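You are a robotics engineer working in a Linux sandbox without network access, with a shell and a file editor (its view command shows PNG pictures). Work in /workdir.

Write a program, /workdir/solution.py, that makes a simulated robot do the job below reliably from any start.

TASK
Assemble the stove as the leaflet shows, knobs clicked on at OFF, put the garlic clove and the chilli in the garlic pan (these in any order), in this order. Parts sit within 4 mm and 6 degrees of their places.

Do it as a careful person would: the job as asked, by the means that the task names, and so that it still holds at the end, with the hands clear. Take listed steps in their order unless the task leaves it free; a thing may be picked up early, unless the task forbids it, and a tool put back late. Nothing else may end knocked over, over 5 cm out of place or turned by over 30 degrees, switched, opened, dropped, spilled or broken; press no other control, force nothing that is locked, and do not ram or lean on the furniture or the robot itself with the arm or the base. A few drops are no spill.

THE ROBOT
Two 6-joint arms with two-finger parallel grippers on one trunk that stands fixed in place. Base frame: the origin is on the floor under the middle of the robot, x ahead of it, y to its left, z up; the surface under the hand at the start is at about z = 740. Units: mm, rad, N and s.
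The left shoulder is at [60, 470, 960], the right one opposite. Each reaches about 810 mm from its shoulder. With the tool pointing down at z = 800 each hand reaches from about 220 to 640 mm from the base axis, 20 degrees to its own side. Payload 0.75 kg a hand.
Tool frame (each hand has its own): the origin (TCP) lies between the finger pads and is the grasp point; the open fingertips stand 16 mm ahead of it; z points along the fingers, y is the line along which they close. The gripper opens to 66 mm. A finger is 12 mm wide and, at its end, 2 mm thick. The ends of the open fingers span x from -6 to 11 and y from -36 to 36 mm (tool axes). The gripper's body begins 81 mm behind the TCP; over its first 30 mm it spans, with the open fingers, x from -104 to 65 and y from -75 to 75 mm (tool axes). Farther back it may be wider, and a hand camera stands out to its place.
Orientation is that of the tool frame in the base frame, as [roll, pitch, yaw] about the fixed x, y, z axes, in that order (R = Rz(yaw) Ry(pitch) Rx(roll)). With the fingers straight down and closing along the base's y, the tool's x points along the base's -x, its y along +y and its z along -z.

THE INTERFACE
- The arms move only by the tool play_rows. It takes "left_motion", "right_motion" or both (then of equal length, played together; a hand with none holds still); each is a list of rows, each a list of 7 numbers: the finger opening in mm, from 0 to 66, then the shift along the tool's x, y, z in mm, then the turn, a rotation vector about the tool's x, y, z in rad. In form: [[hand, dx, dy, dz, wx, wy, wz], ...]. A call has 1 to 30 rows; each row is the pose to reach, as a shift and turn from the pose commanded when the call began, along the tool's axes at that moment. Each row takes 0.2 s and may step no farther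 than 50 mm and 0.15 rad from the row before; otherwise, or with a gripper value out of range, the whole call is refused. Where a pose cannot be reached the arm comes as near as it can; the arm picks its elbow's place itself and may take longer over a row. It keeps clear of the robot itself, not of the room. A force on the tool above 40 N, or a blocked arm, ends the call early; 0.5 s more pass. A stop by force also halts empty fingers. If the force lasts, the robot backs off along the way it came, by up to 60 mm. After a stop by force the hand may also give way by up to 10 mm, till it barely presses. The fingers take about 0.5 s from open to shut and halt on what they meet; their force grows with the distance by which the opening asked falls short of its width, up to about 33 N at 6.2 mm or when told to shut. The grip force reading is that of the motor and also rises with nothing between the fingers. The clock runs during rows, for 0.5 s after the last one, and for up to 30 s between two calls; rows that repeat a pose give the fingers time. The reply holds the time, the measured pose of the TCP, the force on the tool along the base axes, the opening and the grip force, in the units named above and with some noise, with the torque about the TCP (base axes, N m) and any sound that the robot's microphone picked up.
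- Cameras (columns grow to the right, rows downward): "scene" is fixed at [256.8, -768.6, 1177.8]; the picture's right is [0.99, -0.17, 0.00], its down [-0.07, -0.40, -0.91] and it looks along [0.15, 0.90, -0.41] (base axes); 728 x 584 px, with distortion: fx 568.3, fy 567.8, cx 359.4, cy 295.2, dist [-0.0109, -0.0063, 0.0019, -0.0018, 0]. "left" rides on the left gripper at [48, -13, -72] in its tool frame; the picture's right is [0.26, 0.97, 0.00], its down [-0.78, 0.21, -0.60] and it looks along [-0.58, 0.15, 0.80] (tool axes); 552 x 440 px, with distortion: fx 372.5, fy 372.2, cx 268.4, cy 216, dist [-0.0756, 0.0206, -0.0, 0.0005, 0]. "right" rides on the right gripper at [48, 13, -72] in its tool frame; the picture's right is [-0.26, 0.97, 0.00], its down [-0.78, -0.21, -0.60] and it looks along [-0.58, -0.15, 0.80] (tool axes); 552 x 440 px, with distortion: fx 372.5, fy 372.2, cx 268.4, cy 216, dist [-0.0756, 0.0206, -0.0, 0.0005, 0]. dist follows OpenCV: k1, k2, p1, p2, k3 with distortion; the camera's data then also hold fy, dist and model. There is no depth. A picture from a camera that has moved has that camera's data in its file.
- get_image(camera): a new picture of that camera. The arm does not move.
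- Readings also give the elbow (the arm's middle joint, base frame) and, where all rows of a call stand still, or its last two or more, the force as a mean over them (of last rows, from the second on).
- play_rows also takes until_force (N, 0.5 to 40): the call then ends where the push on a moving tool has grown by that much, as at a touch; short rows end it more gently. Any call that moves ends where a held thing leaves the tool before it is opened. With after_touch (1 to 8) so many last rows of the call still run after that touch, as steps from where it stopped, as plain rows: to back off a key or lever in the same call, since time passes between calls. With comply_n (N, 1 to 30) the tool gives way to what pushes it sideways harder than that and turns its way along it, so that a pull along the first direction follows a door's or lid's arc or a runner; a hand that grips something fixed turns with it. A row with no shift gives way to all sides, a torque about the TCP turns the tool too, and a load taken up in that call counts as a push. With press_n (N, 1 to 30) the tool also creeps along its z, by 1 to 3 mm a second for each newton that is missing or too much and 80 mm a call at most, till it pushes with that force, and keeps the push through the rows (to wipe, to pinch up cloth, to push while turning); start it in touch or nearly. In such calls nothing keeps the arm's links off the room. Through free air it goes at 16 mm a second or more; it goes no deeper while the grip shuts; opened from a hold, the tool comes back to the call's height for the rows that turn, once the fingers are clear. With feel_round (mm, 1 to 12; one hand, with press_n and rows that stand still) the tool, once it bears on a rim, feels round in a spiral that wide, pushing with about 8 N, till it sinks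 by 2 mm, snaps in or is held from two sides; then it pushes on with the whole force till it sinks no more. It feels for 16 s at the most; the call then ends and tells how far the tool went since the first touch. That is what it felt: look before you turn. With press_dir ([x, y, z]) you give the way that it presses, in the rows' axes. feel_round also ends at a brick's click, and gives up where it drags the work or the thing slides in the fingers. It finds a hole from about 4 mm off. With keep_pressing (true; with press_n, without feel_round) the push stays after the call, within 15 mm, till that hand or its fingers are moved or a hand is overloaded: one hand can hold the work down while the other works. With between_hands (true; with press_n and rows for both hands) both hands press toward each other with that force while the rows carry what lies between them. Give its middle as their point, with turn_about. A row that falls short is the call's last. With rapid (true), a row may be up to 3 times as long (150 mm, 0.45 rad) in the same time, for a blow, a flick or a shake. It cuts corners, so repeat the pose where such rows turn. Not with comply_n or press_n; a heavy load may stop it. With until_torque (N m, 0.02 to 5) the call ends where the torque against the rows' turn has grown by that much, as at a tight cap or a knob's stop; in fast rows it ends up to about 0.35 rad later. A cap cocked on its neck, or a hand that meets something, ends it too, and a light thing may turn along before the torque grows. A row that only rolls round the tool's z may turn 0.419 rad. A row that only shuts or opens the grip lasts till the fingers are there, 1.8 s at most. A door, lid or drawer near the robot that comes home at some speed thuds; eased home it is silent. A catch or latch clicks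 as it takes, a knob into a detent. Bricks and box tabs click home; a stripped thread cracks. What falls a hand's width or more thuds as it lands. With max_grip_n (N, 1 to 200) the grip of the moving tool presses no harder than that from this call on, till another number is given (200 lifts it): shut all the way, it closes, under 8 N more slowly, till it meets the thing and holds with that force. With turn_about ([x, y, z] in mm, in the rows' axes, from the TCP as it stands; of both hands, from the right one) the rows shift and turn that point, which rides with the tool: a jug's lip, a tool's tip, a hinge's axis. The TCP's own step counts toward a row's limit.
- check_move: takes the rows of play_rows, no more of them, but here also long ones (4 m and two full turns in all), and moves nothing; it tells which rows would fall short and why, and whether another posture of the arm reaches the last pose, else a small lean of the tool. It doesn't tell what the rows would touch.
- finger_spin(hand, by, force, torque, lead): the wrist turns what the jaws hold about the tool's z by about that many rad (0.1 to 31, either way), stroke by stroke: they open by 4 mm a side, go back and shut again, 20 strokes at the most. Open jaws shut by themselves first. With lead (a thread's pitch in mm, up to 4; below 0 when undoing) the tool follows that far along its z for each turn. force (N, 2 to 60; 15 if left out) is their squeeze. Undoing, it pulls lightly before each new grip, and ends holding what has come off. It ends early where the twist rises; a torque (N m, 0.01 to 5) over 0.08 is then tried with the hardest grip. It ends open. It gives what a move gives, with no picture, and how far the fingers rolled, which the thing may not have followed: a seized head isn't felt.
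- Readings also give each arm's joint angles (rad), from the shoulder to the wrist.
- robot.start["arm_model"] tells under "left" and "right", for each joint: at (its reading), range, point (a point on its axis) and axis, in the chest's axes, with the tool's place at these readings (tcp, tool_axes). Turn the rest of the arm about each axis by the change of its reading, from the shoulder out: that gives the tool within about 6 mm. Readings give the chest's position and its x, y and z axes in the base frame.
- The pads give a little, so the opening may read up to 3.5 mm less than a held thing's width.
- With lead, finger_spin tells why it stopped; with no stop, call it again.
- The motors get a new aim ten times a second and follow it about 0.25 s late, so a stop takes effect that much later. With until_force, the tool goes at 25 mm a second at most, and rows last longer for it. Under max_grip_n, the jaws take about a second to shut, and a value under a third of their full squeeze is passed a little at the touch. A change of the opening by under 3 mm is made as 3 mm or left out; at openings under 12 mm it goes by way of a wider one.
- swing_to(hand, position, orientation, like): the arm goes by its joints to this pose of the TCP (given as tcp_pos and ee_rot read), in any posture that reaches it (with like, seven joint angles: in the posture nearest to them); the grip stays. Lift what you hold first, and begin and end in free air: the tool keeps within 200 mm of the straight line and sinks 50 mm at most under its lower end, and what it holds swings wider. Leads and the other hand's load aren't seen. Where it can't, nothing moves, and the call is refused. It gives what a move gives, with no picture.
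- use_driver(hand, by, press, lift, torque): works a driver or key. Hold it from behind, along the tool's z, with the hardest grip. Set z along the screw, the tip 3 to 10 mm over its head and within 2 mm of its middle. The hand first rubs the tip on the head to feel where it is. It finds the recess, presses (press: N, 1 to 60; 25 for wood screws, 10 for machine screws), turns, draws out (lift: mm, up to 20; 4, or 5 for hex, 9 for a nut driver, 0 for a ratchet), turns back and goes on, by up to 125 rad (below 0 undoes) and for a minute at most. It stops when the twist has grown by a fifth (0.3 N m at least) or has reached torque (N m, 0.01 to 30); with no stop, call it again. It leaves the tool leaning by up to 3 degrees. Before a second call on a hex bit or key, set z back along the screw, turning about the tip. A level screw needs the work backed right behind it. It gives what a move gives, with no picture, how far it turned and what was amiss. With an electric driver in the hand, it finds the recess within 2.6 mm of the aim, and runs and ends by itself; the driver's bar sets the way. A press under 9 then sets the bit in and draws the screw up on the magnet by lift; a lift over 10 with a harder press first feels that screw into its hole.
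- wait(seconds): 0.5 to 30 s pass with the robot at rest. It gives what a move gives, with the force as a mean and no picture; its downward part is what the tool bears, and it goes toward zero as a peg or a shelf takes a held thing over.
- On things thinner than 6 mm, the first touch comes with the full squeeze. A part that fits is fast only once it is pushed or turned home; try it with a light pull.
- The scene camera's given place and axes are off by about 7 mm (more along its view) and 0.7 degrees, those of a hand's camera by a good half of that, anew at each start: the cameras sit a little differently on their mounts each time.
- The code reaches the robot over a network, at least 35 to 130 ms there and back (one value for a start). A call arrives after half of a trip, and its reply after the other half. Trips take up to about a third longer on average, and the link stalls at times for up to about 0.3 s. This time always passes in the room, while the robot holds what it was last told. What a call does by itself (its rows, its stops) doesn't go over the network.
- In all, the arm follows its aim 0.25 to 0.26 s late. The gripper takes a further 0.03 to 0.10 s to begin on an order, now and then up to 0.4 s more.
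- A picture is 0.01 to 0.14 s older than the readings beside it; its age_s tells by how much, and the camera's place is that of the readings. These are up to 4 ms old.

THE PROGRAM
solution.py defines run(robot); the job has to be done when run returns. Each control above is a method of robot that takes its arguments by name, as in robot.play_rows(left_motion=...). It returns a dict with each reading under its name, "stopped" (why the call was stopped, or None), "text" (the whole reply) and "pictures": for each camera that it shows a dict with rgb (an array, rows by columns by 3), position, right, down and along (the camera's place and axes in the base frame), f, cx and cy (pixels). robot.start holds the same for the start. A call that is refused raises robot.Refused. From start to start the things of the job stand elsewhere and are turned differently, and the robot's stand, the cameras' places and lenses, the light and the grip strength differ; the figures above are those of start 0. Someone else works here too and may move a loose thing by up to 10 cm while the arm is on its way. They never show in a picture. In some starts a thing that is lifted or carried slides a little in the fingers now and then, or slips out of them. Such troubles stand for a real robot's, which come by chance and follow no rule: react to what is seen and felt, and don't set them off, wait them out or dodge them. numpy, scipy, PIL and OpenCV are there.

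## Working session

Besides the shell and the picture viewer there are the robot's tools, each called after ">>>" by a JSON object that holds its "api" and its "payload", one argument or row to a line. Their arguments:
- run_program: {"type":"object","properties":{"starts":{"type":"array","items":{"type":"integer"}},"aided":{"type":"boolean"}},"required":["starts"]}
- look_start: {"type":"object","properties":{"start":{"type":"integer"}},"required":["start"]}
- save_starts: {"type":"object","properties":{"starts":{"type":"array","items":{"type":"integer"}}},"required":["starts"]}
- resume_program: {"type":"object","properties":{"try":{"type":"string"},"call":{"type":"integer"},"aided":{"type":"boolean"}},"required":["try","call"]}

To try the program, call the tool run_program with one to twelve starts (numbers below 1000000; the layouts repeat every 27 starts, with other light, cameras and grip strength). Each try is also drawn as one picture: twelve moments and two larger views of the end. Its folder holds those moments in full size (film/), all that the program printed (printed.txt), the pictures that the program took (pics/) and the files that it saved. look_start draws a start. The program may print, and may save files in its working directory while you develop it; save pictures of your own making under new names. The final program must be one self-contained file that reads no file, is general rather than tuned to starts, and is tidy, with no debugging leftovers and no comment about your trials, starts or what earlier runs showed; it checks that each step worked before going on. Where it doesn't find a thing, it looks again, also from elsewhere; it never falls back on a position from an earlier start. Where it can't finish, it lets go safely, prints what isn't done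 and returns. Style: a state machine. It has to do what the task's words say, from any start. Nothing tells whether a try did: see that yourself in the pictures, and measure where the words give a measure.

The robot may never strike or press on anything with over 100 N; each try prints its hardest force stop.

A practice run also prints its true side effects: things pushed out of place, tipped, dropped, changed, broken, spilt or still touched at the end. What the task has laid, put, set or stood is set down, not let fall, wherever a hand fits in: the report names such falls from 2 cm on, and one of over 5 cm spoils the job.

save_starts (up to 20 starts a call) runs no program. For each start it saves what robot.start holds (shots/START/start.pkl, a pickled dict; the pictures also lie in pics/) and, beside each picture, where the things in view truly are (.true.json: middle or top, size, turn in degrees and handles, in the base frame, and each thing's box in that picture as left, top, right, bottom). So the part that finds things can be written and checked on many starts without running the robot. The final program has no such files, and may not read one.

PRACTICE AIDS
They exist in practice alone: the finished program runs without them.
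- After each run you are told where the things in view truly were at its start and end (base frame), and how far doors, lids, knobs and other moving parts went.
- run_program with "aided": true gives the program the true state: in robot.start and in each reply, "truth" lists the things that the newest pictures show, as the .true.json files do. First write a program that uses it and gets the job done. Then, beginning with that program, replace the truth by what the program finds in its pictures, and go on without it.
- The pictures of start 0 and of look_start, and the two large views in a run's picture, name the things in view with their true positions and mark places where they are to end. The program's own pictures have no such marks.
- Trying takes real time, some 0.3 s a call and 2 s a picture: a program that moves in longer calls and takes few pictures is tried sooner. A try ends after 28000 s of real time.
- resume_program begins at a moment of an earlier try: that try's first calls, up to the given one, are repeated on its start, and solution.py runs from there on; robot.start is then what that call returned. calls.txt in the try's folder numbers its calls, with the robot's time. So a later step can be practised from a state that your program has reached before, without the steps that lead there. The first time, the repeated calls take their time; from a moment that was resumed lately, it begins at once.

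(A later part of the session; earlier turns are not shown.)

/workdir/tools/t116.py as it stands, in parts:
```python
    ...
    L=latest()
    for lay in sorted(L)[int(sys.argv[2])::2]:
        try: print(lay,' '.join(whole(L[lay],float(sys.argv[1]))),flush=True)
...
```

```bash
cd /workdir/tools; sed -i 's/for lay in sorted(L)\[int(sys.argv\[2\])::2\]:/for lay in map(int,sys.argv[2:]):/' t116.py; (OMP_NUM_THREADS=1 nohup nice python t116.py 0 23 18 9 24 15 7 11 13 16 17 19 20 21 22 25 26 > /tmp/p2.txt 2>&1 &)
```

```text
(no output)
```

>>> {"api": "run_program", "payload": {
  "starts": [169,147,185,110,112,117],
  "aided": true
}}

```text
start 169: the program ran to its end; ended at 1087 s after 518 calls; force stops 0; side effects: none; picture: runs/037_start169/film.png
truly, at the start (base frame, mm): table stove body middle [411.0, 294.0, 780.0], turned -95.0 degrees; drip bowl middle [631.0, -91.0, 757.0], turned -94.0 degrees; large burner head middle [338.0, -25.0, 766.0], turned -94.0 degrees; large burner cap middle [428.0, -194.0, 749.0], turned -94.0 degrees; pan support middle [609.0, 678.0, 761.0], turned -91.0 degrees; drip bowl middle [459.0, -79.0, 757.0], turned -94.0 degrees; small burner head middle [662.0, -214.0, 766.0], turned -94.0 degrees; small burner cap middle [332.0, -105.0, 749.0], turned -94.0 degrees; pan support middle [401.0, 681.0, 761.0], turned -91.0 degrees; stirring spoon middle [568.0, -270.0, 757.0], turned -94.0 degrees; garlic pan middle [714.0, 210.0, 770.0], turned -89.0 degrees; stove knob middle [327.0, -180.0, 756.0], turned -69.0 degrees; stove knob middle [322.0, -244.0, 756.0], turned -134.0 degrees; garlic clove middle [498.0, -202.0, 753.0], turned -24.0 degrees; pan top [713.0, 274.0, 744.0], turned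 -89.0 degrees; chilli middle [583.0, -207.0, 752.0], turned 1.0 degrees
truly, at the end (base frame, mm): table stove body middle [411.0, 294.0, 780.0], turned -95.0 degrees; drip bowl middle [631.0, -91.0, 757.0], turned -94.0 degrees; large burner head middle [457.0, 421.0, 807.0], turned -47.0 degrees; large burner cap middle [457.0, 422.0, 827.0], turned -155.0 degrees; pan support middle [609.0, 678.0, 761.0], turned -91.0 degrees; drip bowl middle [459.0, -79.0, 757.0], turned -94.0 degrees; small burner head middle [435.0, 162.0, 807.0], turned -29.0 degrees; small burner cap middle [474.0, 141.0, 790.0], turned 175.0 degrees; pan support middle [401.0, 681.0, 761.0], turned -91.0 degrees; stirring spoon middle [568.0, -270.0, 757.0], turned -94.0 degrees; garlic pan middle [714.0, 210.0, 770.0], turned -89.0 degrees; stove knob middle [327.0, -180.0, 756.0], turned -69.0 degrees; stove knob middle [322.0, -244.0, 756.0], turned -134.0 degrees; garlic clove middle [498.0, -202.0, 753.0], turned -24.0 degrees; pan top [713.0, 274.0, 744.0], turned -89.0 degrees; chilli middle [583.0, -207.0, 752.0], turned 1.0 degrees
Not done: small burner cap on its head

start 147: the program ran to its end; ended at 761 s after 424 calls; force stops 0; side effects: none; picture: runs/037_start147/film.png
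truly, at the start (base frame, mm): table stove body middle [359.0, 227.0, 780.0], turned -91.0 degrees; drip bowl middle [580.0, -125.0, 757.0], turned -90.0 degrees; large burner head middle [283.0, -80.0, 766.0], turned -90.0 degrees; large burner cap middle [385.0, -242.0, 749.0], turned -90.0 degrees; pan support middle [563.0, 610.0, 761.0], turned -93.0 degrees; drip bowl middle [408.0, -125.0, 757.0], turned -90.0 degrees; small burner head middle [620.0, -245.0, 766.0], turned -90.0 degrees; small burner cap middle [283.0, -160.0, 749.0], turned -90.0 degrees; pan support middle [355.0, 619.0, 761.0], turned -93.0 degrees; stirring spoon middle [531.0, -308.0, 757.0], turned -90.0 degrees; garlic pan middle [659.0, 186.0, 770.0], turned -89.0 degrees; stove knob middle [283.0, -235.0, 756.0], turned -65.0 degrees; stove knob middle [283.0, -300.0, 756.0], turned -130.0 degrees; garlic clove middle [456.0, -245.0, 753.0], turned -20.0 degrees; pan top [657.0, 250.0, 744.0], turned -89.0 degrees; chilli middle [541.0, -244.0, 752.0], turned 5.0 degrees
truly, at the end (base frame, mm): table stove body middle [359.0, 227.0, 780.0], turned -91.0 degrees; drip bowl middle [580.0, -125.0, 757.0], turned -90.0 degrees; large burner head middle [395.0, 356.0, 807.0], turned -25.0 degrees; large burner cap middle [395.0, 356.0, 827.0], turned -15.0 degrees; pan support middle [563.0, 610.0, 761.0], turned -93.0 degrees; drip bowl middle [408.0, -125.0, 757.0], turned -90.0 degrees; small burner head middle [393.0, 96.0, 807.0], turned -29.0 degrees; small burner cap middle [393.0, 95.0, 827.0], turned -56.0 degrees; pan support middle [355.0, 619.0, 761.0], turned -93.0 degrees; stirring spoon middle [530.0, -308.0, 757.0], turned -90.0 degrees; garlic pan middle [659.0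, 186.0, 770.0], turned -89.0 degrees; stove knob middle [283.0, -235.0, 756.0], turned -65.0 degrees; stove knob middle [283.0, -300.0, 756.0], turned -130.0 degrees; garlic clove middle [456.0, -245.0, 753.0], turned -20.0 degrees; pan top [657.0, 250.0, 744.0], turned -89.0 degrees; chilli middle [541.0, -244.0, 752.0], turned 5.0 degrees
All done.

start 185: the program ran to its end; ended at 739 s after 437 calls; force stops 0; side effects: none; picture: runs/037_start185/film.png
truly, at the start (base frame, mm): table stove body middle [437.0, 345.0, 780.0], turned -86.0 degrees; drip bowl middle [631.0, -35.0, 757.0], turned -92.0 degrees; large burner head middle [335.0, 20.0, 766.0], turned -92.0 degrees; large burner cap middle [432.0, -145.0, 749.0], turned -92.0 degrees; pan support middle [609.0, 730.0, 761.0], turned -90.0 degrees; drip bowl middle [459.0, -29.0, 757.0], turned -92.0 degrees; small burner head middle [667.0, -156.0, 766.0], turned -92.0 degrees; small burner cap middle [333.0, -60.0, 749.0], turned -92.0 degrees; pan support middle [401.0, 730.0, 761.0], turned -90.0 degrees; stirring spoon middle [575.0, -216.0, 757.0], turned -92.0 degrees; garlic pan middle [707.0, 249.0, 770.0], turned 89.0 degrees; stove knob middle [330.0, -135.0, 756.0], turned -67.0 degrees; stove knob middle [328.0, -200.0, 756.0], turned -132.0 degrees; garlic clove middle [502.0, -151.0, 753.0], turned -22.0 degrees; pan top [706.0, 185.0, 744.0], turned 89.0 degrees; chilli middle [588.0, -152.0, 752.0], turned 3.0 degrees
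truly, at the end (base frame, mm): table stove body middle [437.0, 345.0, 780.0], turned -86.0 degrees; drip bowl middle [631.0, -35.0, 757.0], turned -92.0 degrees; pan support middle [609.0, 730.0, 761.0], turned -90.0 degrees; drip bowl middle [459.0, -29.0, 757.0], turned -92.0 degrees; small burner cap middle [482.0, 218.0, 827.0], turned -63.0 degrees; pan support middle [401.0, 730.0, 761.0], turned -90.0 degrees; stirring spoon middle [575.0, -216.0, 757.0], turned -92.0 degrees; garlic pan middle [707.0, 249.0, 770.0], turned 89.0 degrees; stove knob middle [330.0, -135.0, 756.0], turned -67.0 degrees; stove knob middle [328.0, -200.0, 756.0], turned -132.0 degrees; garlic clove middle [502.0, -151.0, 753.0], turned -22.0 degrees; pan top [706.0, 185.0, 744.0], turned 89.0 degrees; chilli middle [588.0, -152.0, 752.0], turned 3.0 degrees; dishcloth middle [414.0, -453.0, 753.0], its own corners [[555.0, -419.0, 741.0], [495.0, -564.0, 741.0], [299.0, -448.0, 741.0], [350.0, -292.0, 741.0]], 41% lying open; grate tray middle [505.0, 730.0, 746.0], turned -90.0 degrees; burner parts tray middle [504.0, -96.0, 746.0], turned -92.0 degrees
All done.

start 110: the program ran to its end; ended at 788 s after 451 calls; force stops 0; side effects: none; picture: runs/037_start110/film.png
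truly, at the start (base frame, mm): table stove body middle [367.0, 240.0, 780.0], turned -90.0 degrees; drip bowl middle [580.0, -125.0, 757.0], turned -90.0 degrees; large burner head middle [283.0, -80.0, 766.0], turned -90.0 degrees; large burner cap middle [385.0, -242.0, 749.0], turned -90.0 degrees; pan support middle [564.0, 619.0, 761.0], turned -94.0 degrees; drip bowl middle [408.0, -125.0, 757.0], turned -90.0 degrees; small burner head middle [620.0, -245.0, 766.0], turned -90.0 degrees; small burner cap middle [283.0, -160.0, 749.0], turned -90.0 degrees; pan support middle [357.0, 632.0, 761.0], turned -94.0 degrees; stirring spoon middle [531.0, -308.0, 757.0], turned -90.0 degrees; garlic pan middle [662.0, 205.0, 770.0], turned -91.0 degrees; stove knob middle [283.0, -235.0, 756.0], turned -65.0 degrees; stove knob middle [283.0, -300.0, 756.0], turned -130.0 degrees; garlic clove middle [456.0, -245.0, 753.0], turned -20.0 degrees; pan top [663.0, 269.0, 744.0], turned -91.0 degrees; chilli middle [541.0, -244.0, 752.0], turned 5.0 degrees
truly, at the end (base frame, mm): table stove body middle [367.0, 240.0, 780.0], turned -90.0 degrees; drip bowl middle [580.0, -125.0, 757.0], turned -90.0 degrees; large burner head middle [403.0, 370.0, 807.0], turned -29.0 degrees; large burner cap middle [402.0, 370.0, 827.0], turned -14.0 degrees; pan support middle [564.0, 619.0, 761.0], turned -94.0 degrees; drip bowl middle [408.0, -125.0, 757.0], turned -90.0 degrees; small burner head middle [401.0, 109.0, 807.0], turned -28.0 degrees; small burner cap middle [400.0, 109.0, 827.0], turned -45.0 degrees; pan support middle [357.0, 632.0, 761.0], turned -94.0 degrees; stirring spoon middle [530.0, -308.0, 757.0], turned -90.0 degrees; garlic pan middle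 [662.0, 205.0, 770.0], turned -91.0 degrees; stove knob middle [283.0, -235.0, 756.0], turned -65.0 degrees; stove knob middle [283.0, -300.0, 756.0], turned -130.0 degrees; garlic clove middle [456.0, -245.0, 753.0], turned -20.0 degrees; pan top [663.0, 269.0, 744.0], turned -91.0 degrees; chilli middle [541.0, -244.0, 752.0], turned 5.0 degrees
All done.

start 112: the program ran to its end; ended at 728 s after 400 calls; force stops 0; side effects: none; picture: runs/037_start112/film.png
truly, at the start (base frame, mm): table stove body middle [464.0, 279.0, 780.0], turned -91.0 degrees; drip bowl middle [630.0, -75.0, 757.0], turned -90.0 degrees; large burner head middle [333.0, -30.0, 766.0], turned -90.0 degrees; large burner cap middle [435.0, -192.0, 749.0], turned -90.0 degrees; pan support middle [602.0, 665.0, 761.0], turned -94.0 degrees; drip bowl middle [458.0, -75.0, 757.0], turned -90.0 degrees; small burner head middle [670.0, -195.0, 766.0], turned -90.0 degrees; small burner cap middle [333.0, -110.0, 749.0], turned -90.0 degrees; pan support middle [394.0, 679.0, 761.0], turned -94.0 degrees; stirring spoon middle [581.0, -258.0, 757.0], turned -90.0 degrees; garlic pan middle [710.0, 226.0, 770.0], turned -90.0 degrees; stove knob middle [333.0, -185.0, 756.0], turned -65.0 degrees; stove knob middle [333.0, -250.0, 756.0], turned -130.0 degrees; garlic clove middle [506.0, -195.0, 753.0], turned -20.0 degrees; pan top [710.0, 290.0, 744.0], turned -90.0 degrees; chilli middle [591.0, -194.0, 752.0], turned 5.0 degrees
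truly, at the end (base frame, mm): table stove body middle [464.0, 279.0, 780.0], turned -91.0 degrees; drip bowl middle [630.0, -75.0, 757.0], turned -90.0 degrees; pan support middle [602.0, 665.0, 761.0], turned -94.0 degrees; drip bowl middle [458.0, -75.0, 757.0], turned -90.0 degrees; small burner head middle [497.0, 148.0, 807.0], turned -44.0 degrees; small burner cap middle [498.0, 148.0, 827.0], turned -57.0 degrees; pan support middle [394.0, 679.0, 761.0], turned -94.0 degrees; stirring spoon middle [581.0, -258.0, 757.0], turned -90.0 degrees; garlic pan middle [710.0, 226.0, 770.0], turned -90.0 degrees; stove knob middle [333.0, -185.0, 756.0], turned -65.0 degrees; stove knob middle [333.0, -250.0, 756.0], turned -130.0 degrees; garlic clove middle [506.0, -195.0, 753.0], turned -20.0 degrees; chilli middle [591.0, -194.0, 752.0], turned 5.0 degrees; dishcloth middle [414.0, -503.0, 753.0], its own corners [[555.0, -470.0, 741.0], [494.0, -615.0, 741.0], [298.0, -498.0, 741.0], [350.0, -342.0, 741.0]], 41% lying open; grate tray middle [498.0, 672.0, 746.0], turned -94.0 degrees; burner parts tray middle [505.0, -140.0, 746.0], turned -90.0 degrees
All done.

start 117: the program ran to its end; ended at 1174 s after 692 calls; force stops 0; side effects: none; picture: runs/037_start117/film.png
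truly, at the start (base frame, mm): table stove body middle [443.0, 282.0, 780.0], turned -86.0 degrees; drip bowl middle [627.0, -76.0, 757.0], turned -89.0 degrees; large burner head middle [330.0, -33.0, 766.0], turned -89.0 degrees; large burner cap middle [433.0, -194.0, 749.0], turned -89.0 degrees; pan support middle [604.0, 684.0, 761.0], turned -88.0 degrees; drip bowl middle [455.0, -77.0, 757.0], turned -89.0 degrees; small burner head middle [669.0, -195.0, 766.0], turned -89.0 degrees; small burner cap middle [331.0, -113.0, 749.0], turned -89.0 degrees; pan support middle [396.0, 675.0, 761.0], turned -88.0 degrees; stirring spoon middle [580.0, -259.0, 757.0], turned -89.0 degrees; garlic pan middle [710.0, 226.0, 770.0], turned -90.0 degrees; stove knob middle [331.0, -188.0, 756.0], turned -64.0 degrees; stove knob middle [332.0, -253.0, 756.0], turned -129.0 degrees; garlic clove middle [504.0, -197.0, 753.0], turned -19.0 degrees; pan top [710.0, 290.0, 744.0], turned -90.0 degrees; chilli middle [589.0, -195.0, 752.0], turned 6.0 degrees
truly, at the end (base frame, mm): table stove body middle [443.0, 282.0, 780.0], turned -86.0 degrees; drip bowl middle [627.0, -76.0, 757.0], turned -89.0 degrees; large burner cap middle [469.0, 415.0, 827.0], turned -167.0 degrees; pan support middle [604.0, 684.0, 761.0], turned -88.0 degrees; drip bowl middle [454.0, -75.0, 757.0], turned -87.0 degrees; small burner cap middle [488.0, 156.0, 827.0], turned -109.0 degrees; pan support middle [396.0, 675.0, 761.0], turned -88.0 degrees; stirring spoon middle [580.0, -259.0, 757.0], turned -89.0 degrees; garlic pan middle [710.0, 226.0, 770.0], turned -90.0 degrees; stove knob middle [331.0, -188.0, 756.0], turned -64.0 degrees; stove knob middle [332.0, -253.0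, 756.0], turned -129.0 degrees; garlic clove middle [504.0, -197.0, 753.0], turned -19.0 degrees; chilli middle [589.0, -195.0, 752.0], turned 6.0 degrees; dishcloth middle [414.0, -503.0, 753.0], its own corners [[555.0, -470.0, 741.0], [494.0, -615.0, 741.0], [298.0, -498.0, 741.0], [350.0, -342.0, 741.0]], 41% lying open; grate tray middle [500.0, 680.0, 746.0], turned -88.0 degrees; burner parts tray middle [503.0, -142.0, 746.0], turned -89.0 degrees
Not done: small burner cap on its head
```

```bash
cd /workdir; cat /tmp/p2.txt; grep -v "^#.*PLAN\|APPROACH\|GRASP\|CARRY\|REVIEW\|SURVEY" runs/037_start169/out.txt | cut -c1-230 | head -120
```

```text
23 l3.7 l4.4 l0.6 r3.0l0.5 r3.1l0.4 l1.0 l0.6 l0.9 r3.1l0.8 r3.2l0.8 r4.3l0.9 l4.2l2.3 r2.2l1.4 r2.5l1.6
18 r3.6l2.5 r3.5 r1.8l1.0 r1.2 r1.6l0.8 r1.6 l0.6 l0.9 r2.1l1.3 r1.1 r2.2l1.4 l2.0 r1.5 r1.4
9 r3.7l2.5 r3.7 l0.9 r2.7l0.6 r2.7l0.4 r2.6l0.5 l0.6 l0.8 r2.5l0.7 r2.5l0.8 r3.0l1.0 l2.7 r2.6l1.5 r2.6l1.5
24 r3.7l2.4 r3.3 l0.8 r2.3l0.5 r2.4l0.6 l2.0 l0.6 l0.6 r2.4l1.0 r2.5l0.9 r2.4l1.0 l1.8 r2.8l1.5 r2.9l1.5
15 r3.5l2.5 r3.4 l1.2 r2.6l0.5 r2.7l0.4 r2.6l0.5 l0.6 l0.7 r2.5l0.7 r2.6l0.8 r3.0l1.0 l3.4 r2.9l2.0 r2.8l2.0
7 r4.0l2.5 r3.8 l0.8 r2.5l0.5 r2.8l0.5 l1.9 l0.6 l0.8 r2.6l0.6 r2.6l0.9 r2.9l0.9 l2.3 r3.1l1.9 r3.1l1.9
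11 r3.7l2.6 r3.5 l0.7 r2.8l0.5 r2.3l0.4 l1.8 l0.6 l0.7 r2.0l0.9 r2.2l0.7 r2.7l1.0 l2.2 r2.6l1.5 r2.6l1.5
13 r3.6l2.5 r3.5 r1.4l0.6 r2.1l0.7 r1.4l0.5 r1.5l0.7 l0.6 l0.7 r1.6l0.8 r1.8 r2.0l1.1 l2.3 r2.0l1.2 r2.0l1.2
16 r3.7l2.5 r3.6 l1.8 r1.9l0.5 r1.6l0.5 r2.2l0.6 l0.6 l0.8 r2.2l1.1 r2.4l0.8 r2.0l1.0 l2.3 r1.9l1.1 r2.0l1.1
17 r3.7l2.4 r3.8 l0.8 r2.5l0.5 r2.7l0.4 l2.0 l0.6 l0.7 r2.6l0.7 r2.6l0.8 r3.1l1.0 l2.4 r3.0l1.9 r2.9l1.9
CAL left [  1.2   7.4 -16.2 -21.4 -54.8  63.3] [-0.7  3.4  0.1] (430.9 297.3 3.9|-0.2 -0.1 -5)
CAL right [ -0.1 -10.1   3.2  44.8   0.6 -16.9] [ 3.   0.3 -3.3] (402.7 301.8 2.5|-0.2 0.0 -4)
   #69 track d[0. 0. 0.] 0.94 (-46.3 -324.3 744.3|-0.5 0.2 0) was (0.4 0.5 -0.5|-0.2 -0.1 -0) T(-45 -324 766|0 -89)
   #79 load d[0. 0. 0.] 0.90  slid (-3.1 2.0 -4.5|0.3 -0.1 0) at (34.0 130.6 831.3|-0.1 0.1 45) T(34 130 853|0 -44) w 54.0
     #80 bring 32: (-0.6 1.2 32.0|0.0 -0.1 0) [0.9, 0.2, 0.2]
   #81 load d[0. 0. 0.] 0.90  slid (-3.0 1.9 -4.6|0.3 -0.1 0) at (34.5 131.4 816.7|-0.0 -0.0 45) T(34 131 839|0 -44) w 54.0
     #86 bring 29: (1.1 0.2 30.8|-0.3 -0.0 0) [0.5, 1.1, -0.4]
     #87 bring 23: (0.7 -0.1 23.8|-0.2 0.0 0) [0.5, 0.2, 0.7]
     #88 bring 19: (0.7 -0.4 19.1|-0.2 0.0 0) [1.3, 0.1, 1.1]
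     #89 bring 15: (0.3 -0.2 13.6|0.1 0.1 -0) [0.0, 1.2, 1.1]
     #90 bring 11: (0.8 -0.1 11.3|-0.4 0.1 -0) [1.1, -0.4, 0.5]
     #91 bring 7: (-0.0 -0.1 6.2|-0.0 0.0 -0) [-1.1, -0.2, -0.2]
     #92 bring 3: (0.7 0.2 3.0|-0.0 0.0 -0) [-1.2, 0.0, 1.0]
     #93 bring 0: (0.8 -0.0 -0.1|-0.2 0.0 -0) [-1.1, 0.8, 2.7]
     #94 bring -3: (1.0 0.1 -0.3|-0.2 0.1 0) [-4.2, 0.5, 6.3]
   #95 load d[0. 0. 0.] 0.97  slid (-2.9 1.8 -4.4|0.1 0.2 0) at (36.1 130.5 784.8|-0.6 0.1 45) T(35 131 807|0 -44) w 54.0
   #95 RIDES False h -0.3 lean 0.6 T(35 131 807|0 -44)
   #99 track d[-0.1 -0.1 -0.1] 0.95 (35.9 130.2 785.1|-0.4 -0.1 45) was (0.2 0.3 -0.5|0.0 0.0 -0) T(35 131 807|0 -44)
   CHECK done 0.16
   #102 track d[0. 0. 0.] 0.90 (293.5 -485.9 744.0|-0.3 -0.1 -0) was (0.1 -0.2 -0.4|-0.2 -0.0 0) T(294 -484 766|0 -89)
   #112 load d[ 0.2 -0.2 -0.2] 0.75  slid (-1.3 0.2 -2.9|0.6 0.4 0) at (-104.5 -195.7 833.8|0.1 0.3 45) T(-104 -196 856|0 -44) w 43.5
     #114 bring 7: (0.7 0.4 7.9|-0.1 -0.1 0) [0.2, 0.2, 1.2]
     #116 bring 4: (0.6 -0.2 4.4|-0.1 0.1 0) [0.1, 1.0, -0.4]
     #117 bring 0: (1.2 0.3 0.0|-0.2 -0.1 0) [-0.3, -0.4, 3.0]
     #118 bring -3: (0.8 1.9 -0.1|0.0 -0.5 0) [-0.6, -0.7, 4.3]
   #123 track d[0.1 0.1 0.1] 0.86 (-100.8 -192.9 810.2|-0.1 0.0 45) was (-0.4 -0.1 -0.2|0.0 0.0 -0) T(-101 -193 832|0 -44)
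   #129 load d[0. 0. 0.] 0.80  slid (-0.4 -1.3 1.3|-0.1 0.8 -0) at (35.4 -127.2 827.5|-0.4 0.3 60) T(35 -126 850|1 -29) w 43.5
     #131 bring 32: (1.1 0.4 32.4|-0.1 0.1 0) [2.8, -1.6, -3.3]
   #132 load d[0. 0. 0.] 0.85  slid (-0.5 -1.5 1.2|-0.0 1.0 -0) at (36.7 -129.0 817.1|-0.2 0.4 60) T(36 -128 840|1 -29) w 43.5
     #135 bring 29: (-0.6 0.1 29.6|0.1 -0.1 -0) [0.8, -0.1, 0.8]
     #136 bring 23: (0.3 -0.4 23.5|0.0 -0.1 0) [1.8, -1.0, 0.8]
     #137 bring 19: (0.7 -1.3 21.3|-0.1 0.1 0) [-0.4, -1.4, 1.1]
     #138 bring 15: (0.8 -1.3 17.3|-0.1 0.1 -0) [1.1, 0.8, 1.7]
     #139 bring 11: (0.9 -1.3 13.3|-0.1 0.1 -0) [0.6, -0.5, 1.0]
     #140 bring 7: (0.7 -1.4 8.7|-0.1 0.1 -0) [0.6, -0.5, 1.9]
     #141 bring 3: (0.7 -1.3 4.5|-0.0 0.1 -0) [0.2, -0.6, 2.2]
     #142 bring 0: (0.8 -0.8 0.5|0.0 0.1 -0) [-0.1, -0.4, 2.0]
     #143 bring -3: (0.8 -1.0 -0.8|0.0 0.1 -0) [-1.5, 1.9, 5.4]
   #144 load d[0. 0. 0.] 0.90  slid (-0.6 -1.6 1.6|0.1 1.9 -0) at (36.2 -130.3 784.9|-0.8 0.6 60) T(36 -129 807|0 -29) w 43.5
   #144 RIDES False h -0.8 lean 1.0 T(36 -129 807|0 -29)
   #148 track d[-0.3  0.1 -0.2] 0.96 (35.9 -130.1 784.8|-0.6 -0.2 60) was (0.3 -0.3 -0.2|0.0 0.0 -0) T(36 -129 807|0 -29)
   CHECK done 0.15
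   #150 track d[-0.1  0.   0.1] 1.00 (35.9 130.3 784.9|-0.4 -0.3 45) was (-0.0 -0.2 -0.3|0.0 0.0 -0) T(35 131 807|0 -44)
   #153 track d[0. 0. 0.] 0.97 (58.5 -484.8 744.2|0.0 -0.2 -0) was (0.3 0.3 -0.8|0.1 -0.1 0) T(59 -485 749|0 -89)
   #161 load d[0. 0. 0.] 0.91  slid (-3.4 -2.0 0.3|4.0 3.8 -0) at (-102.8 -195.2 832.2|2.3 -4.2 -105) T(-101 -196 836|0 166) w 57.0
     #162 bring 7: (0.9 0.1 8.2|0.2 -0.1 -0) [-4.5, -11.0, -1.1]
     #166 bring 4: (-0.2 -0.8 2.8|0.0 0.2 -0) [5.0, 11.1, -2.7]
     #167 bring 0: (-0.3 -1.8 1.4|0.0 0.4 0) [-4.0, -8.7, -0.4]
     #168 bring -3: (-0.3 -0.5 1.2|0.2 0.1 0) [-1.2, -4.5, 0.0]
   #173 track d[0.2 0.2 0.2] 0.98 (-102.6 -193.9 809.8|-0.0 -0.3 -105) was (0.3 -1.7 0.2|0.0 0.0 0) T(-102 -194 815|0 166)
   #180 load d[0. 0. 0.] 0.97  slid (0.4 -0.5 1.3|0.2 0.6 0) at (34.1 128.9 853.1|0.2 0.1 -60) T(34 128 858|0 -150) w 57.8
OFFSET 1.8 along tool [ 0.2 -1. ]
     #181 bring 14: (-0.4 1.0 13.0|0.2 -0.1 0) [0.8, 0.0, -0.5]
   #182 load d[-0.1 -0.2  0.3] 0.94  slid (0.5 -0.7 2.4|-0.4 -0.1 0) at (33.9 128.8 836.3|-0.6 0.2 -60) T(35 130 840|0 -150) w 57.8
     #183 bring 11: (-0.1 0.1 11.4|0.0 0.2 0) [-4.2, 1.6, -0.5]
     #184 bring 5: (-0.1 1.0 3.7|-0.1 -0.1 0) [1.4, -0.3, 1.7]
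     #185 bring 0: (0.5 1.1 1.7|-0.1 -0.1 0) [-3.6, 0.2, 3.5]
     #186 bring -3: (1.3 0.8 -2.0|-0.3 -0.1 -0) [0.8, 1.2, 3.8]
     #187 bring -6: (2.1 0.8 -5.7|-0.5 -0.0 -0) [0.8, -0.1, 5.4]
     #188 bring -9: (1.0 1.0 -9.9|-0.1 -0.1 -0) [1.8, 1.2, 3.1]
   #189 load d[-0.1 -0.2  0.3] 0.69 UNSEEN slid (0.5 -0.7 2.4|-0.4 -0.1 0) at (35.6 129.2 811.8|-0.2 -0.1 -60) T(35 130 827|0 -150) w 55.6
   #189 RIDES False h -9.9 lean 0.2 T(35 130 827|0 -150)
   #193 track d[-0.  -0.2 -0.1] 0.95 (35.1 129.3 822.8|-1.2 0.0 -60) was (0.4 -0.1 -1.0|0.0 0.0 0) T(35 130 827|0 -150)
   CHECK done 0.32
   #195 track d[ 0.1 -0.2  0.6] 1.00 (34.7 129.1 823.7|-1.3 0.0 -60) was (0.5 0.3 -0.9|-1.2 0.0 0) T(35 130 827|0 -150)
   #204 load d[0. 0. 0.] 0.97  slid (0.4 -0.9 -0.1|1.1 2.5 -0) at (32.1 128.6 851.2|2.7 0.6 -60) T(33 128 854|1 -150) w 57.8
OFFSET 1.5 along tool [1.  0.1]
     #205 bring 14: (-0.5 0.2 12.7|-0.1 0.1 -0) [0.5, 0.0, 1.5]
   #206 load d[0. 0. 0.] 0.96  slid (0.5 -0.7 -0.1|0.1 0.8 -0) at (33.2 130.5 834.9|-2.1 0.1 -60) T(34 130 838|2 -150) w 57.8
     #207 bring 11: (0.2 0.4 10.5|0.0 -0.1 -0) [-4.4, 0.1, -0.9]
     #208 bring 5: (-0.0 0.3 4.2|0.4 -0.1 0) [-0.5, -0.4, 0.2]
     #209 bring 0: (1.5 -0.1 1.9|0.0 0.0 0) [-0.5, 0.1, 4.1]
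     #210 bring -3: (2.2 0.3 0.1|-0.2 0.0 0) [-0.2, -0.1, 5.3]
   #211 load d[0. 0. 0.] 0.99  slid (0.4 -1.0 1.1|-0.3 0.1 -0) at (35.6 130.5 823.6|-0.9 0.0 -60) T(36 131 827|0 -150) w 57.8
   #211 RIDES False h 0.1 lean 0.9 T(36 131 827|0 -150)
   #215 track d[-0.3 -0.1 -0.1] 0.93 (36.0 130.5 822.9|-1.3 0.2 -60) was (-0.4 0.0 -1.1|0.0 0.0 0) T(36 131 827|0 -150)
   CHECK done 0.33
   #217 track d[0. 0. 0.] 0.96 (35.4 130.2 823.5|-1.3 0.4 -60) was (0.5 0.3 -0.6|-1.3 0.2 0) T(36 131 827|0 -150)
   #223 load d[0. 0. 0.] 0.96  slid (0.6 -0.5 0.6|1.2 2.8 -0) at (32.2 129.2 850.6|3.0 0.3 -60) T(33 129 854|2 -150) w 57.8
OFFSET 2.0 along tool [0.4 0.9]
     #224 bring 14: (-0.3 -1.4 14.5|0.1 0.0 -0) [1.6, -0.3, -1.0]
   #225 load d[0. 0. 0.] 1.00  slid (0.7 -0.2 0.6|-0.1 0.5 -0) at (34.3 130.8 836.6|-2.5 0.1 -60) T(35 131 840|2 -150) w 57.8
     #230 bring 11: (0.2 0.4 11.4|0.4 -0.2 0) [-0.8, -0.5, -2.2]
     #231 bring 5: (-0.6 -0.6 4.2|0.0 0.2 0) [0.8, -0.1, 0.7]
     #232 bring 0: (-0.1 -0.7 1.3|0.1 0.2 0) [-3.0, 0.0, 3.6]
     #233 bring -3: (1.6 -0.8 -0.4|-0.2 0.1 0) [0.6, -0.6, 5.4]
   #234 load d[ 0.1 -0.3  0.2] 0.97  slid (0.6 -0.6 2.2|-0.6 -0.1 -0) at (35.3 130.9 823.4|-1.1 0.2 -60) T(36 132 827|0 -150) w 57.8
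   #234 RIDES False h -0.4 lean 1.1 T(36 132 827|0 -150)
   #238 track d[-0.1  0.  -0.1] 0.88 (35.7 131.3 822.9|-0.7 0.5 -60) was (-0.5 -0.4 -1.1|0.0 0.0 0) T(36 132 827|0 -150)
   CHECK done 0.36
   #240 track d[0. 0. 0.] 0.95 (35.2 131.1 823.6|-0.8 0.4 -60) was (0.5 0.1 -0.7|-0.7 0.5 0) T(36 132 827|0 -150)
   #247 load d[0. 0. 0.] 0.97  slid (1.4 0.7 1.4|2.2 4.1 -0) at (31.0 129.3 852.3|5.4 0.4 -60) T(32 129 855|3 -149) w 57.8
OFFSET 1.4 along tool [0.3 0.9]
     #250 bring 14: (-0.2 -0.2 14.2|0.0 -0.0 -0) [0.0, 0.8, -1.8]
   #251 load d[0. 0. 0.] 0.90  slid (1.5 1.0 1.5|0.7 2.0 -0) at (34.8 131.3 836.1|-2.6 0.2 -60) T(36 132 840|3 -150) w 57.8
     #255 bring 11: (-0.1 -0.0 10.6|0.1 -0.1 0) [-0.4, 0.5, -0.8]
     #256 bring 5: (0.3 -0.8 4.4|0.1 0.0 -0) [1.3, -0.6, 0.1]
     #257 bring 0: (0.8 -0.8 1.6|-0.0 0.1 -0) [0.2, -0.8, 6.2]
     #258 bring -3: (1.8 -0.6 -1.0|-0.3 0.1 -0) [0.1, -0.6, 5.1]
     #259 bring -6: (2.6 -0.7 -3.8|-0.5 0.0 -0) [1.4, 0.2, 5.2]
     #260 bring -9: (2.7 -0.9 -6.9|-0.6 -0.0 -0) [1.0, -0.2, 5.7]
   #261 load d[0. 0. 0.] 0.93  slid (1.2 1.0 6.1|0.4 0.7 -0) at (36.9 130.8 819.7|-1.9 -0.3 -60) T(36 131 827|0 -150) w 57.8
   #261 RIDES False h -6.9 lean 1.9 T(36 131 827|0 -150)
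   #265 track d[-0.2 -0.1  0.1] 0.92 (36.2 130.7 822.8|-0.9 -0.6 -60) was (0.7 0.2 -1.0|0.0 0.0 -0) T(36 131 827|0 -150)
   CHECK done 0.34
   #267 track d[0. 0. 0.] 1.00 (35.6 130.5 823.6|-1.0 -0.6 -60) was (0.6 0.1 -0.7|-0.9 -0.6 0) T(36 131 827|0 -150)
   #275 load d[0. 0. 0.] 0.92  slid (0.6 -0.4 -0.0|0.5 1.9 0) at (32.7 130.9 849.3|2.4 0.5 -60) T(34 130 853|1 -150) w 57.8
OFFSET 1.5 along tool [-0.9 -0.5]
     #277 bring 14: (1.1 0.5 14.4|-0.2 0.0 -0) [3.9, -0.1, -0.9]
   #278 load d[0. 0. 0.] 0.99  slid (0.8 -0.3 0.2|-0.9 0.2 0) at (37.8 129.7 836.2|-2.3 0.4 -60) T(38 130 840|1 -150) w 57.8
     #279 bring 11: (-0.1 -0.2 10.9|0.1 -0.1 -0) [-4.7, 1.0, -0.3]
     #280 bring 5: (1.5 0.3 5.6|-0.2 -0.1 -0) [-0.9, 0.0, 0.6]
     #281 bring 0: (2.0 0.1 3.9|-0.6 -0.1 -0) [1.5, 0.8, 4.3]
   #281 RIDES True h 3.9 lean 0.6 T(39 130 831|8 -150)
  #282 play_rows  ['the left tool went since the first touch: [-5.9, 0.7, -4.1]']
     #283 push 10: (-3.3 0.1 -0.4|-2.7 0.2 0) [2.7, -0.3, -1.4]
   #284 load d[-0.1 -0.1  0.3] 0.98  slid (0.8 -0.3 2.0|-0.7 0.3 0) at (33.0 129.3 823.8|-2.6 0.0 -60) T(33 129 828|1 -150) w 57.2
   #284 RIDES False h -0.0 lean 2.6 T(33 129 828|1 -150)
   #288 track d[-0.1  0.   0. ] 0.93 (34.3 130.1 822.9|-1.0 0.3 -60) was (-1.3 -0.7 -1.1|0.0 0.0 0) T(34 130 827|0 -150)
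   CHECK done 0.34
```

```bash
cd /workdir; for s in 169 147 185 110 112 117; do echo == $s; grep "RIDES\|push 10\|SEEK\|RECOV\|STOP\|CHECK [^d]\|try_again" runs/037_start$s/out.txt | cut -c1-120 | sed 's/^ *//' | awk '{printf "%s; ", $0} END {print ""}' | sed 's/RIDES //g; s/False/-/g'; done
```

```text
== 169
#95 - h -0.3 lean 0.6 T(35 131 807|0 -44); #144 - h -0.8 lean 1.0 T(36 -129 807|0 -29); #189 - h -9.9 lean 0.2 T(35 130 827|0 -150); #211 - h 0.1 lean 0.9 T(36 131 827|0 -150); #234 - h -0.4 lean 1.1 T(36 132 827|0 -150); #261 - h -6.9 lean 1.9 T(36 131 827|0 -150); #281 True h 3.9 lean 0.6 T(39 130 831|8 -150); #283 push 10: (-3.3 0.1 -0.4|-2.7 0.2 0) [2.7, -0.3, -1.4]; #284 - h -0.0 lean 2.6 T(33 129 828|1 -150); #305 - h 0.4 lean 1.2 T(35 132 827|0 -150); #329 True h -0.8 lean 5.5 T(40 -131 831|10 -60); #331 push 10: (-3.0 0.6 -1.7|4.0 -2.3 1) [-1.4, 1.4, 0.7]; #332 - h -1.5 lean 0.5 T(34 -129 828|0 -57); #359 True h 4.8 lean 0.5 T(39 -130 831|11 -56); #361 push 10: (-4.3 -0.6 -0.9|-1.6 0.3 1) [2.1, -0.5, -1.9]; #362 - h -0.7 lean 1.9 T(34 -129 828|0 -54); #386 True h 4.2 lean 0.6 T(41 -131 831|13 -55); #388 push 10: (12.7 -5.0 -1.4|-0.7 1.2 -1) [-1.4, 1.1, -1.3]; #389 - h -1.3 lean 1.4 T(52 -133 828|33 -58); CHECK FAILED SEEK 4.20; #401 SEEK FINISH (51.3 -134.3 821.8|0.0 0.0 28); 
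== 147
#95 - h -0.3 lean 0.7 T(35 130 807|0 -29); #138 - h 0.1 lean 0.3 T(36 -130 807|1 -29); #180 True h 2.8 lean 4.7 T(36 129 830|5 -15); #182 push 10: (-2.1 2.0 1.8|3.8 -2.0 0) [1.8, -0.4, -0.5]; #183 - h 1.5 lean 0.5 T(34 131 828|0 -15); #205 - h 2.5 lean 0.4 T(35 131 828|0 -15); #225 True h 3.3 lean 5.5 T(37 130 830|6 -15); #227 push 10: (-1.1 0.2 1.8|7.5 -1.3 -0) [-1.9, 0.4, 1.6]; #228 True h 1.6 lean 5.0 T(36 131 828|1 -15); #240 - h 1.9 lean 1.2 T(36 130 828|0 -15); #258 True h 3.3 lean 6.1 T(37 128 831|7 -14); #260 push 10: (-0.8 1.8 0.9|6.6 -1.7 0) [-0.3, -0.8, -0.3]; #261 True h 0.6 lean 4.5 T(35 129 828|0 -15); #271 - h 2.2 lean 0.3 T(35 130 828|0 -15); #290 True h 2.4 lean 4.5 T(36 128 831|7 -14); #292 push 10: (0.7 1.6 -0.4|5.1 -1.0 -0) [-0.7, -1.2, 1.2]; #293 - h -0.5 lean 2.4 T(35 129 828|0 -14); #311 True h 2.9 lean 4.6 T(36 129 830|5 -14); #313 push 10: (-0.5 2.5 1.9|2.8 0.1 -0) [-0.3, -0.2, -0.2]; #314 - h 1.6 lean 2.4 T(33 130 828|1 -14); #356 - h 0.6 lean 0.3 T(36 -130 827|0 -59); #375 - h 0.9 lean 1.2 T(37 -130 827|0 -58); #394 - h 2.2 lean 0.3 T(35 -131 828|0 -56); #414 - h 1.0 lean 0.3 T(36 -131 828|1 -55); 
== 185
#86 - h 0.3 lean 0.6 T(34 131 807|0 -36); #139 - h -0.3 lean 0.9 T(36 -130 807|0 -50); #185 - h 2.6 lean 3.1 T(33 129 829|3 -82); #208 - h 2.6 lean 0.6 T(35 131 828|2 -82); #231 True h 3.2 lean 4.5 T(35 131 830|6 -80); #233 push 10: (-1.1 -1.3 1.9|5.0 0.5 0) [-0.5, -0.1, 0.4]; #234 - h 1.9 lean 0.2 T(35 130 828|0 -80); #258 - h 0.4 lean 0.4 T(34 132 828|0 -80); #281 True h 3.2 lean 5.7 T(37 128 831|8 -80); #283 push 10: (0.5 1.2 2.0|6.3 -1.1 0) [-2.3, -0.3, -0.9]; #284 True h 2.0 lean 5.7 T(35 129 830|6 -80); #298 - h 1.7 lean 0.3 T(35 130 828|0 -80); #321 - h 1.6 lean 0.5 T(34 132 828|0 -81); #348 - h 1.0 lean 0.9 T(37 -129 828|0 -66);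 #377 - h 1.3 lean 2.0 T(35 -129 827|0 -66); #402 - h 1.4 lean 2.1 T(36 -129 827|0 -67); #424 True h 4.1 lean 0.4 T(39 -132 831|10 -67); #426 push 10: (-1.6 0.7 0.3|0.3 -0.4 0) [-2.5, 2.0, -0.8]; #427 - h -0.1 lean 2.0 T(35 -130 828|0 -67); 
== 110
#96 - h -0.6 lean 0.9 T(36 130 807|0 -30); #152 - h 0.4 lean 0.6 T(34 -131 807|2 -30); #196 - h -0.1 lean 0.3 T(37 129 827|0 -15); #220 True h 3.5 lean 0.4 T(40 128 831|8 -15); #222 push 10: (-1.3 0.2 -0.6|0.0 -0.1 -0) [1.4, -0.6, 1.4]; #223 - h -0.7 lean 0.5 T(37 129 828|0 -15); #242 True h 3.0 lean 4.9 T(38 128 830|6 -15); #244 push 10: (-1.1 1.9 1.3|5.1 -1.3 0) [0.7, 0.0, -1.2]; #245 True h 1.2 lean 4.2 T(37 129 828|0 -15); #254 - h 2.3 lean 1.0 T(37 130 828|0 -15); #277 - h -0.5 lean 1.1 T(36 131 827|0 -15); #300 - h -8.7 lean 2.3 T(36 130 828|0 -14); #321 - h 0.1 lean 0.9 T(35 130 827|0 -14); #367 - h 2.6 lean 1.0 T(34 -130 828|0 -46); #393 - h -0.3 lean 0.9 T(35 -131 827|0 -45); #416 - h 0.8 lean 0.3 T(35 -131 827|0 -45); #441 - h 2.5 lean 1.4 T(33 -131 828|1 -45); 
== 112
#92 - h 1.0 lean 0.5 T(35 130 807|0 -44); #142 - h 0.5 lean 0.6 T(35 -130 807|0 -44); #185 True h 4.6 lean 0.5 T(36 129 830|6 181); #187 push 10: (0.1 2.0 2.4|1.0 0.3 1) [-3.3, 0.0, -1.2]; #188 - h 1.8 lean 0.2 T(35 129 828|1 -178); #207 True h 5.1 lean 0.7 T(37 130 831|7 -179); #209 push 10: (-0.3 -1.3 2.1|-0.2 -1.4 0) [-2.2, 0.2, -0.5]; #210 - h 1.8 lean 1.2 T(35 130 828|1 -179); #229 True h 5.4 lean 0.3 T(37 130 831|7 181); #231 push 10: (-1.4 -0.9 2.2|-0.5 -0.2 0) [-1.2, 1.0, -0.6]; #232 - h 2.2 lean 0.8 T(35 130 828|0 181); #248 True h 9.1 lean 0.5 T(39 132 834|0 180); #249 play_rows STOP ['the left tool went since the first touch: [-5.1, -2.6, -6.3]', 'stopped in row 10 (left hand): i; #250 push 10: (-3.5 -2.2 2.7|-0.8 -0.5 -0) [-1.6, 0.6, -1.6];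 #251 - h 2.6 lean 0.8 T(34 130 828|0 180); #273 - h 3.0 lean 0.6 T(35 131 828|0 180); #291 - h 2.5 lean 1.1 T(34 129 827|0 180); #317 True h 4.6 lean 0.4 T(37 -131 830|8 -59); #319 push 10: (-0.5 -1.0 1.0|0.5 -0.3 -0) [-2.7, 1.2, 0.8]; #320 - h 0.9 lean 0.6 T(36 -130 828|0 -58); #340 - h 2.4 lean 1.3 T(34 -131 827|0 -58); #363 - h 2.2 lean 1.3 T(34 -129 827|0 -57); #387 True h 5.5 lean 0.5 T(37 -131 830|8 -56); #389 push 10: (0.1 -0.3 1.9|0.2 -0.8 1) [-2.0, 2.4, -0.2]; #390 - h 1.8 lean 1.0 T(36 -130 828|0 -56); 
== 117
#95 - h -0.3 lean 0.6 T(35 130 807|0 -49); #146 - h 0.2 lean 0.9 T(36 -130 807|0 -31); #194 - h -0.3 lean 0.7 T(34 131 827|0 -169); #215 - h 0.8 lean 0.9 T(34 131 827|0 -169); #233 True h 3.8 lean 0.4 T(38 131 831|8 -169); #235 push 10: (-3.0 -1.6 -0.6|-2.6 -0.1 -1) [0.9, -0.2, -0.1]; #236 - h -0.3 lean 1.9 T(33 131 828|1 -171); #254 True h 3.5 lean 0.5 T(37 128 831|8 -169); #256 push 10: (-2.3 1.5 -0.3|-1.7 1.3 1) [1.1, 0.3, 1.0]; #257 - h 0.0 lean 2.0 T(33 129 828|1 -169); #275 True h 3.9 lean 0.3 T(39 130 831|9 -170); #276 play_rows STOP ['the left tool went since the first touch: [-4.6, 0.6, -5.3]', 'stopped in row 10 (left hand): it; #277 push 10: (-2.7 -0.8 -1.8|-1.3 -0.2 0) [-1.5, 0.0, -1.6]; #278 - h -1.9 lean 1.0 T(34 131 828|0 -170); #302 - h 0.7 lean 0.9 T(35 131 827|0 -171); #348 - h 1.3 lean 1.9 T(35 -130 827|0 -182); CHECK FAILED PLAN 1.04; #381 True h 4.8 lean 0.7 T(38 -132 831|10 -182); #383 push 10: (-1.0 3.2 1.0|-2.4 1.5 1) [1.5, -2.2, -1.3]; #384 - h 1.2 lean 2.7 T(35 -130 828|2 -181); CHECK FAILED PLAN 1.07; #417 - h 1.8 lean 1.6 T(36 -131 827|0 -184); CHECK FAILED PLAN 1.14; #455 True h 4.5 lean 0.6 T(37 -132 830|8 -164); #457 push 10: (0.2 1.4 1.2|-2.9 1.7 1) [-0.7, 1.9, -2.3]; #458 - h 1.4 lean 2.8 T(34 -130 828|2 -163); CHECK FAILED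 PLAN 1.07; #491 - h 1.6 lean 1.7 T(35 -130 827|0 -164); CHECK FAILED PLAN 1.06; #531 - h 2.7 lean 0.7 T(36 -131 828|1 -165); CHECK FAILED PLAN 1.07; #566 - h 2.6 lean 0.7 T(35 -130 828|1 -147); CHECK FAILED PLAN 1.02; #600 True h 5.1 lean 0.1 T(38 -132 831|5 -147); #601 play_rows STOP ['the left tool went since the first touch: [-0.8, 0.6, -4.6]', 'stopped in row 10 (left hand): it; #602 push 10: (-0.9 0.4 0.1|-0.5 0.1 -0) [-1.3, 1.4, 0.3]; #603 - h 0.0 lean 1.3 T(37 -131 828|0 -147); CHECK FAILED PLAN 1.04; #638 True h 5.4 lean 0.5 T(37 -131 832|1 -131); #639 play_rows STOP ['the left tool went since the first touch: [-0.1, 0.0, -4.2]', 'stopped in row 10 (left hand): it; #640 push 10: (0.9 0.4 1.6|-0.0 -0.2 0) [0.4, 1.5, -0.5]; #641 - h 1.1 lean 1.6 T(37 -131 828|1 -131); CHECK FAILED PLAN 1.03; #676 - h 2.8 lean 1.2 T(37 -129 828|2 -113); CHECK FAILED PLAN 1.06; 
```

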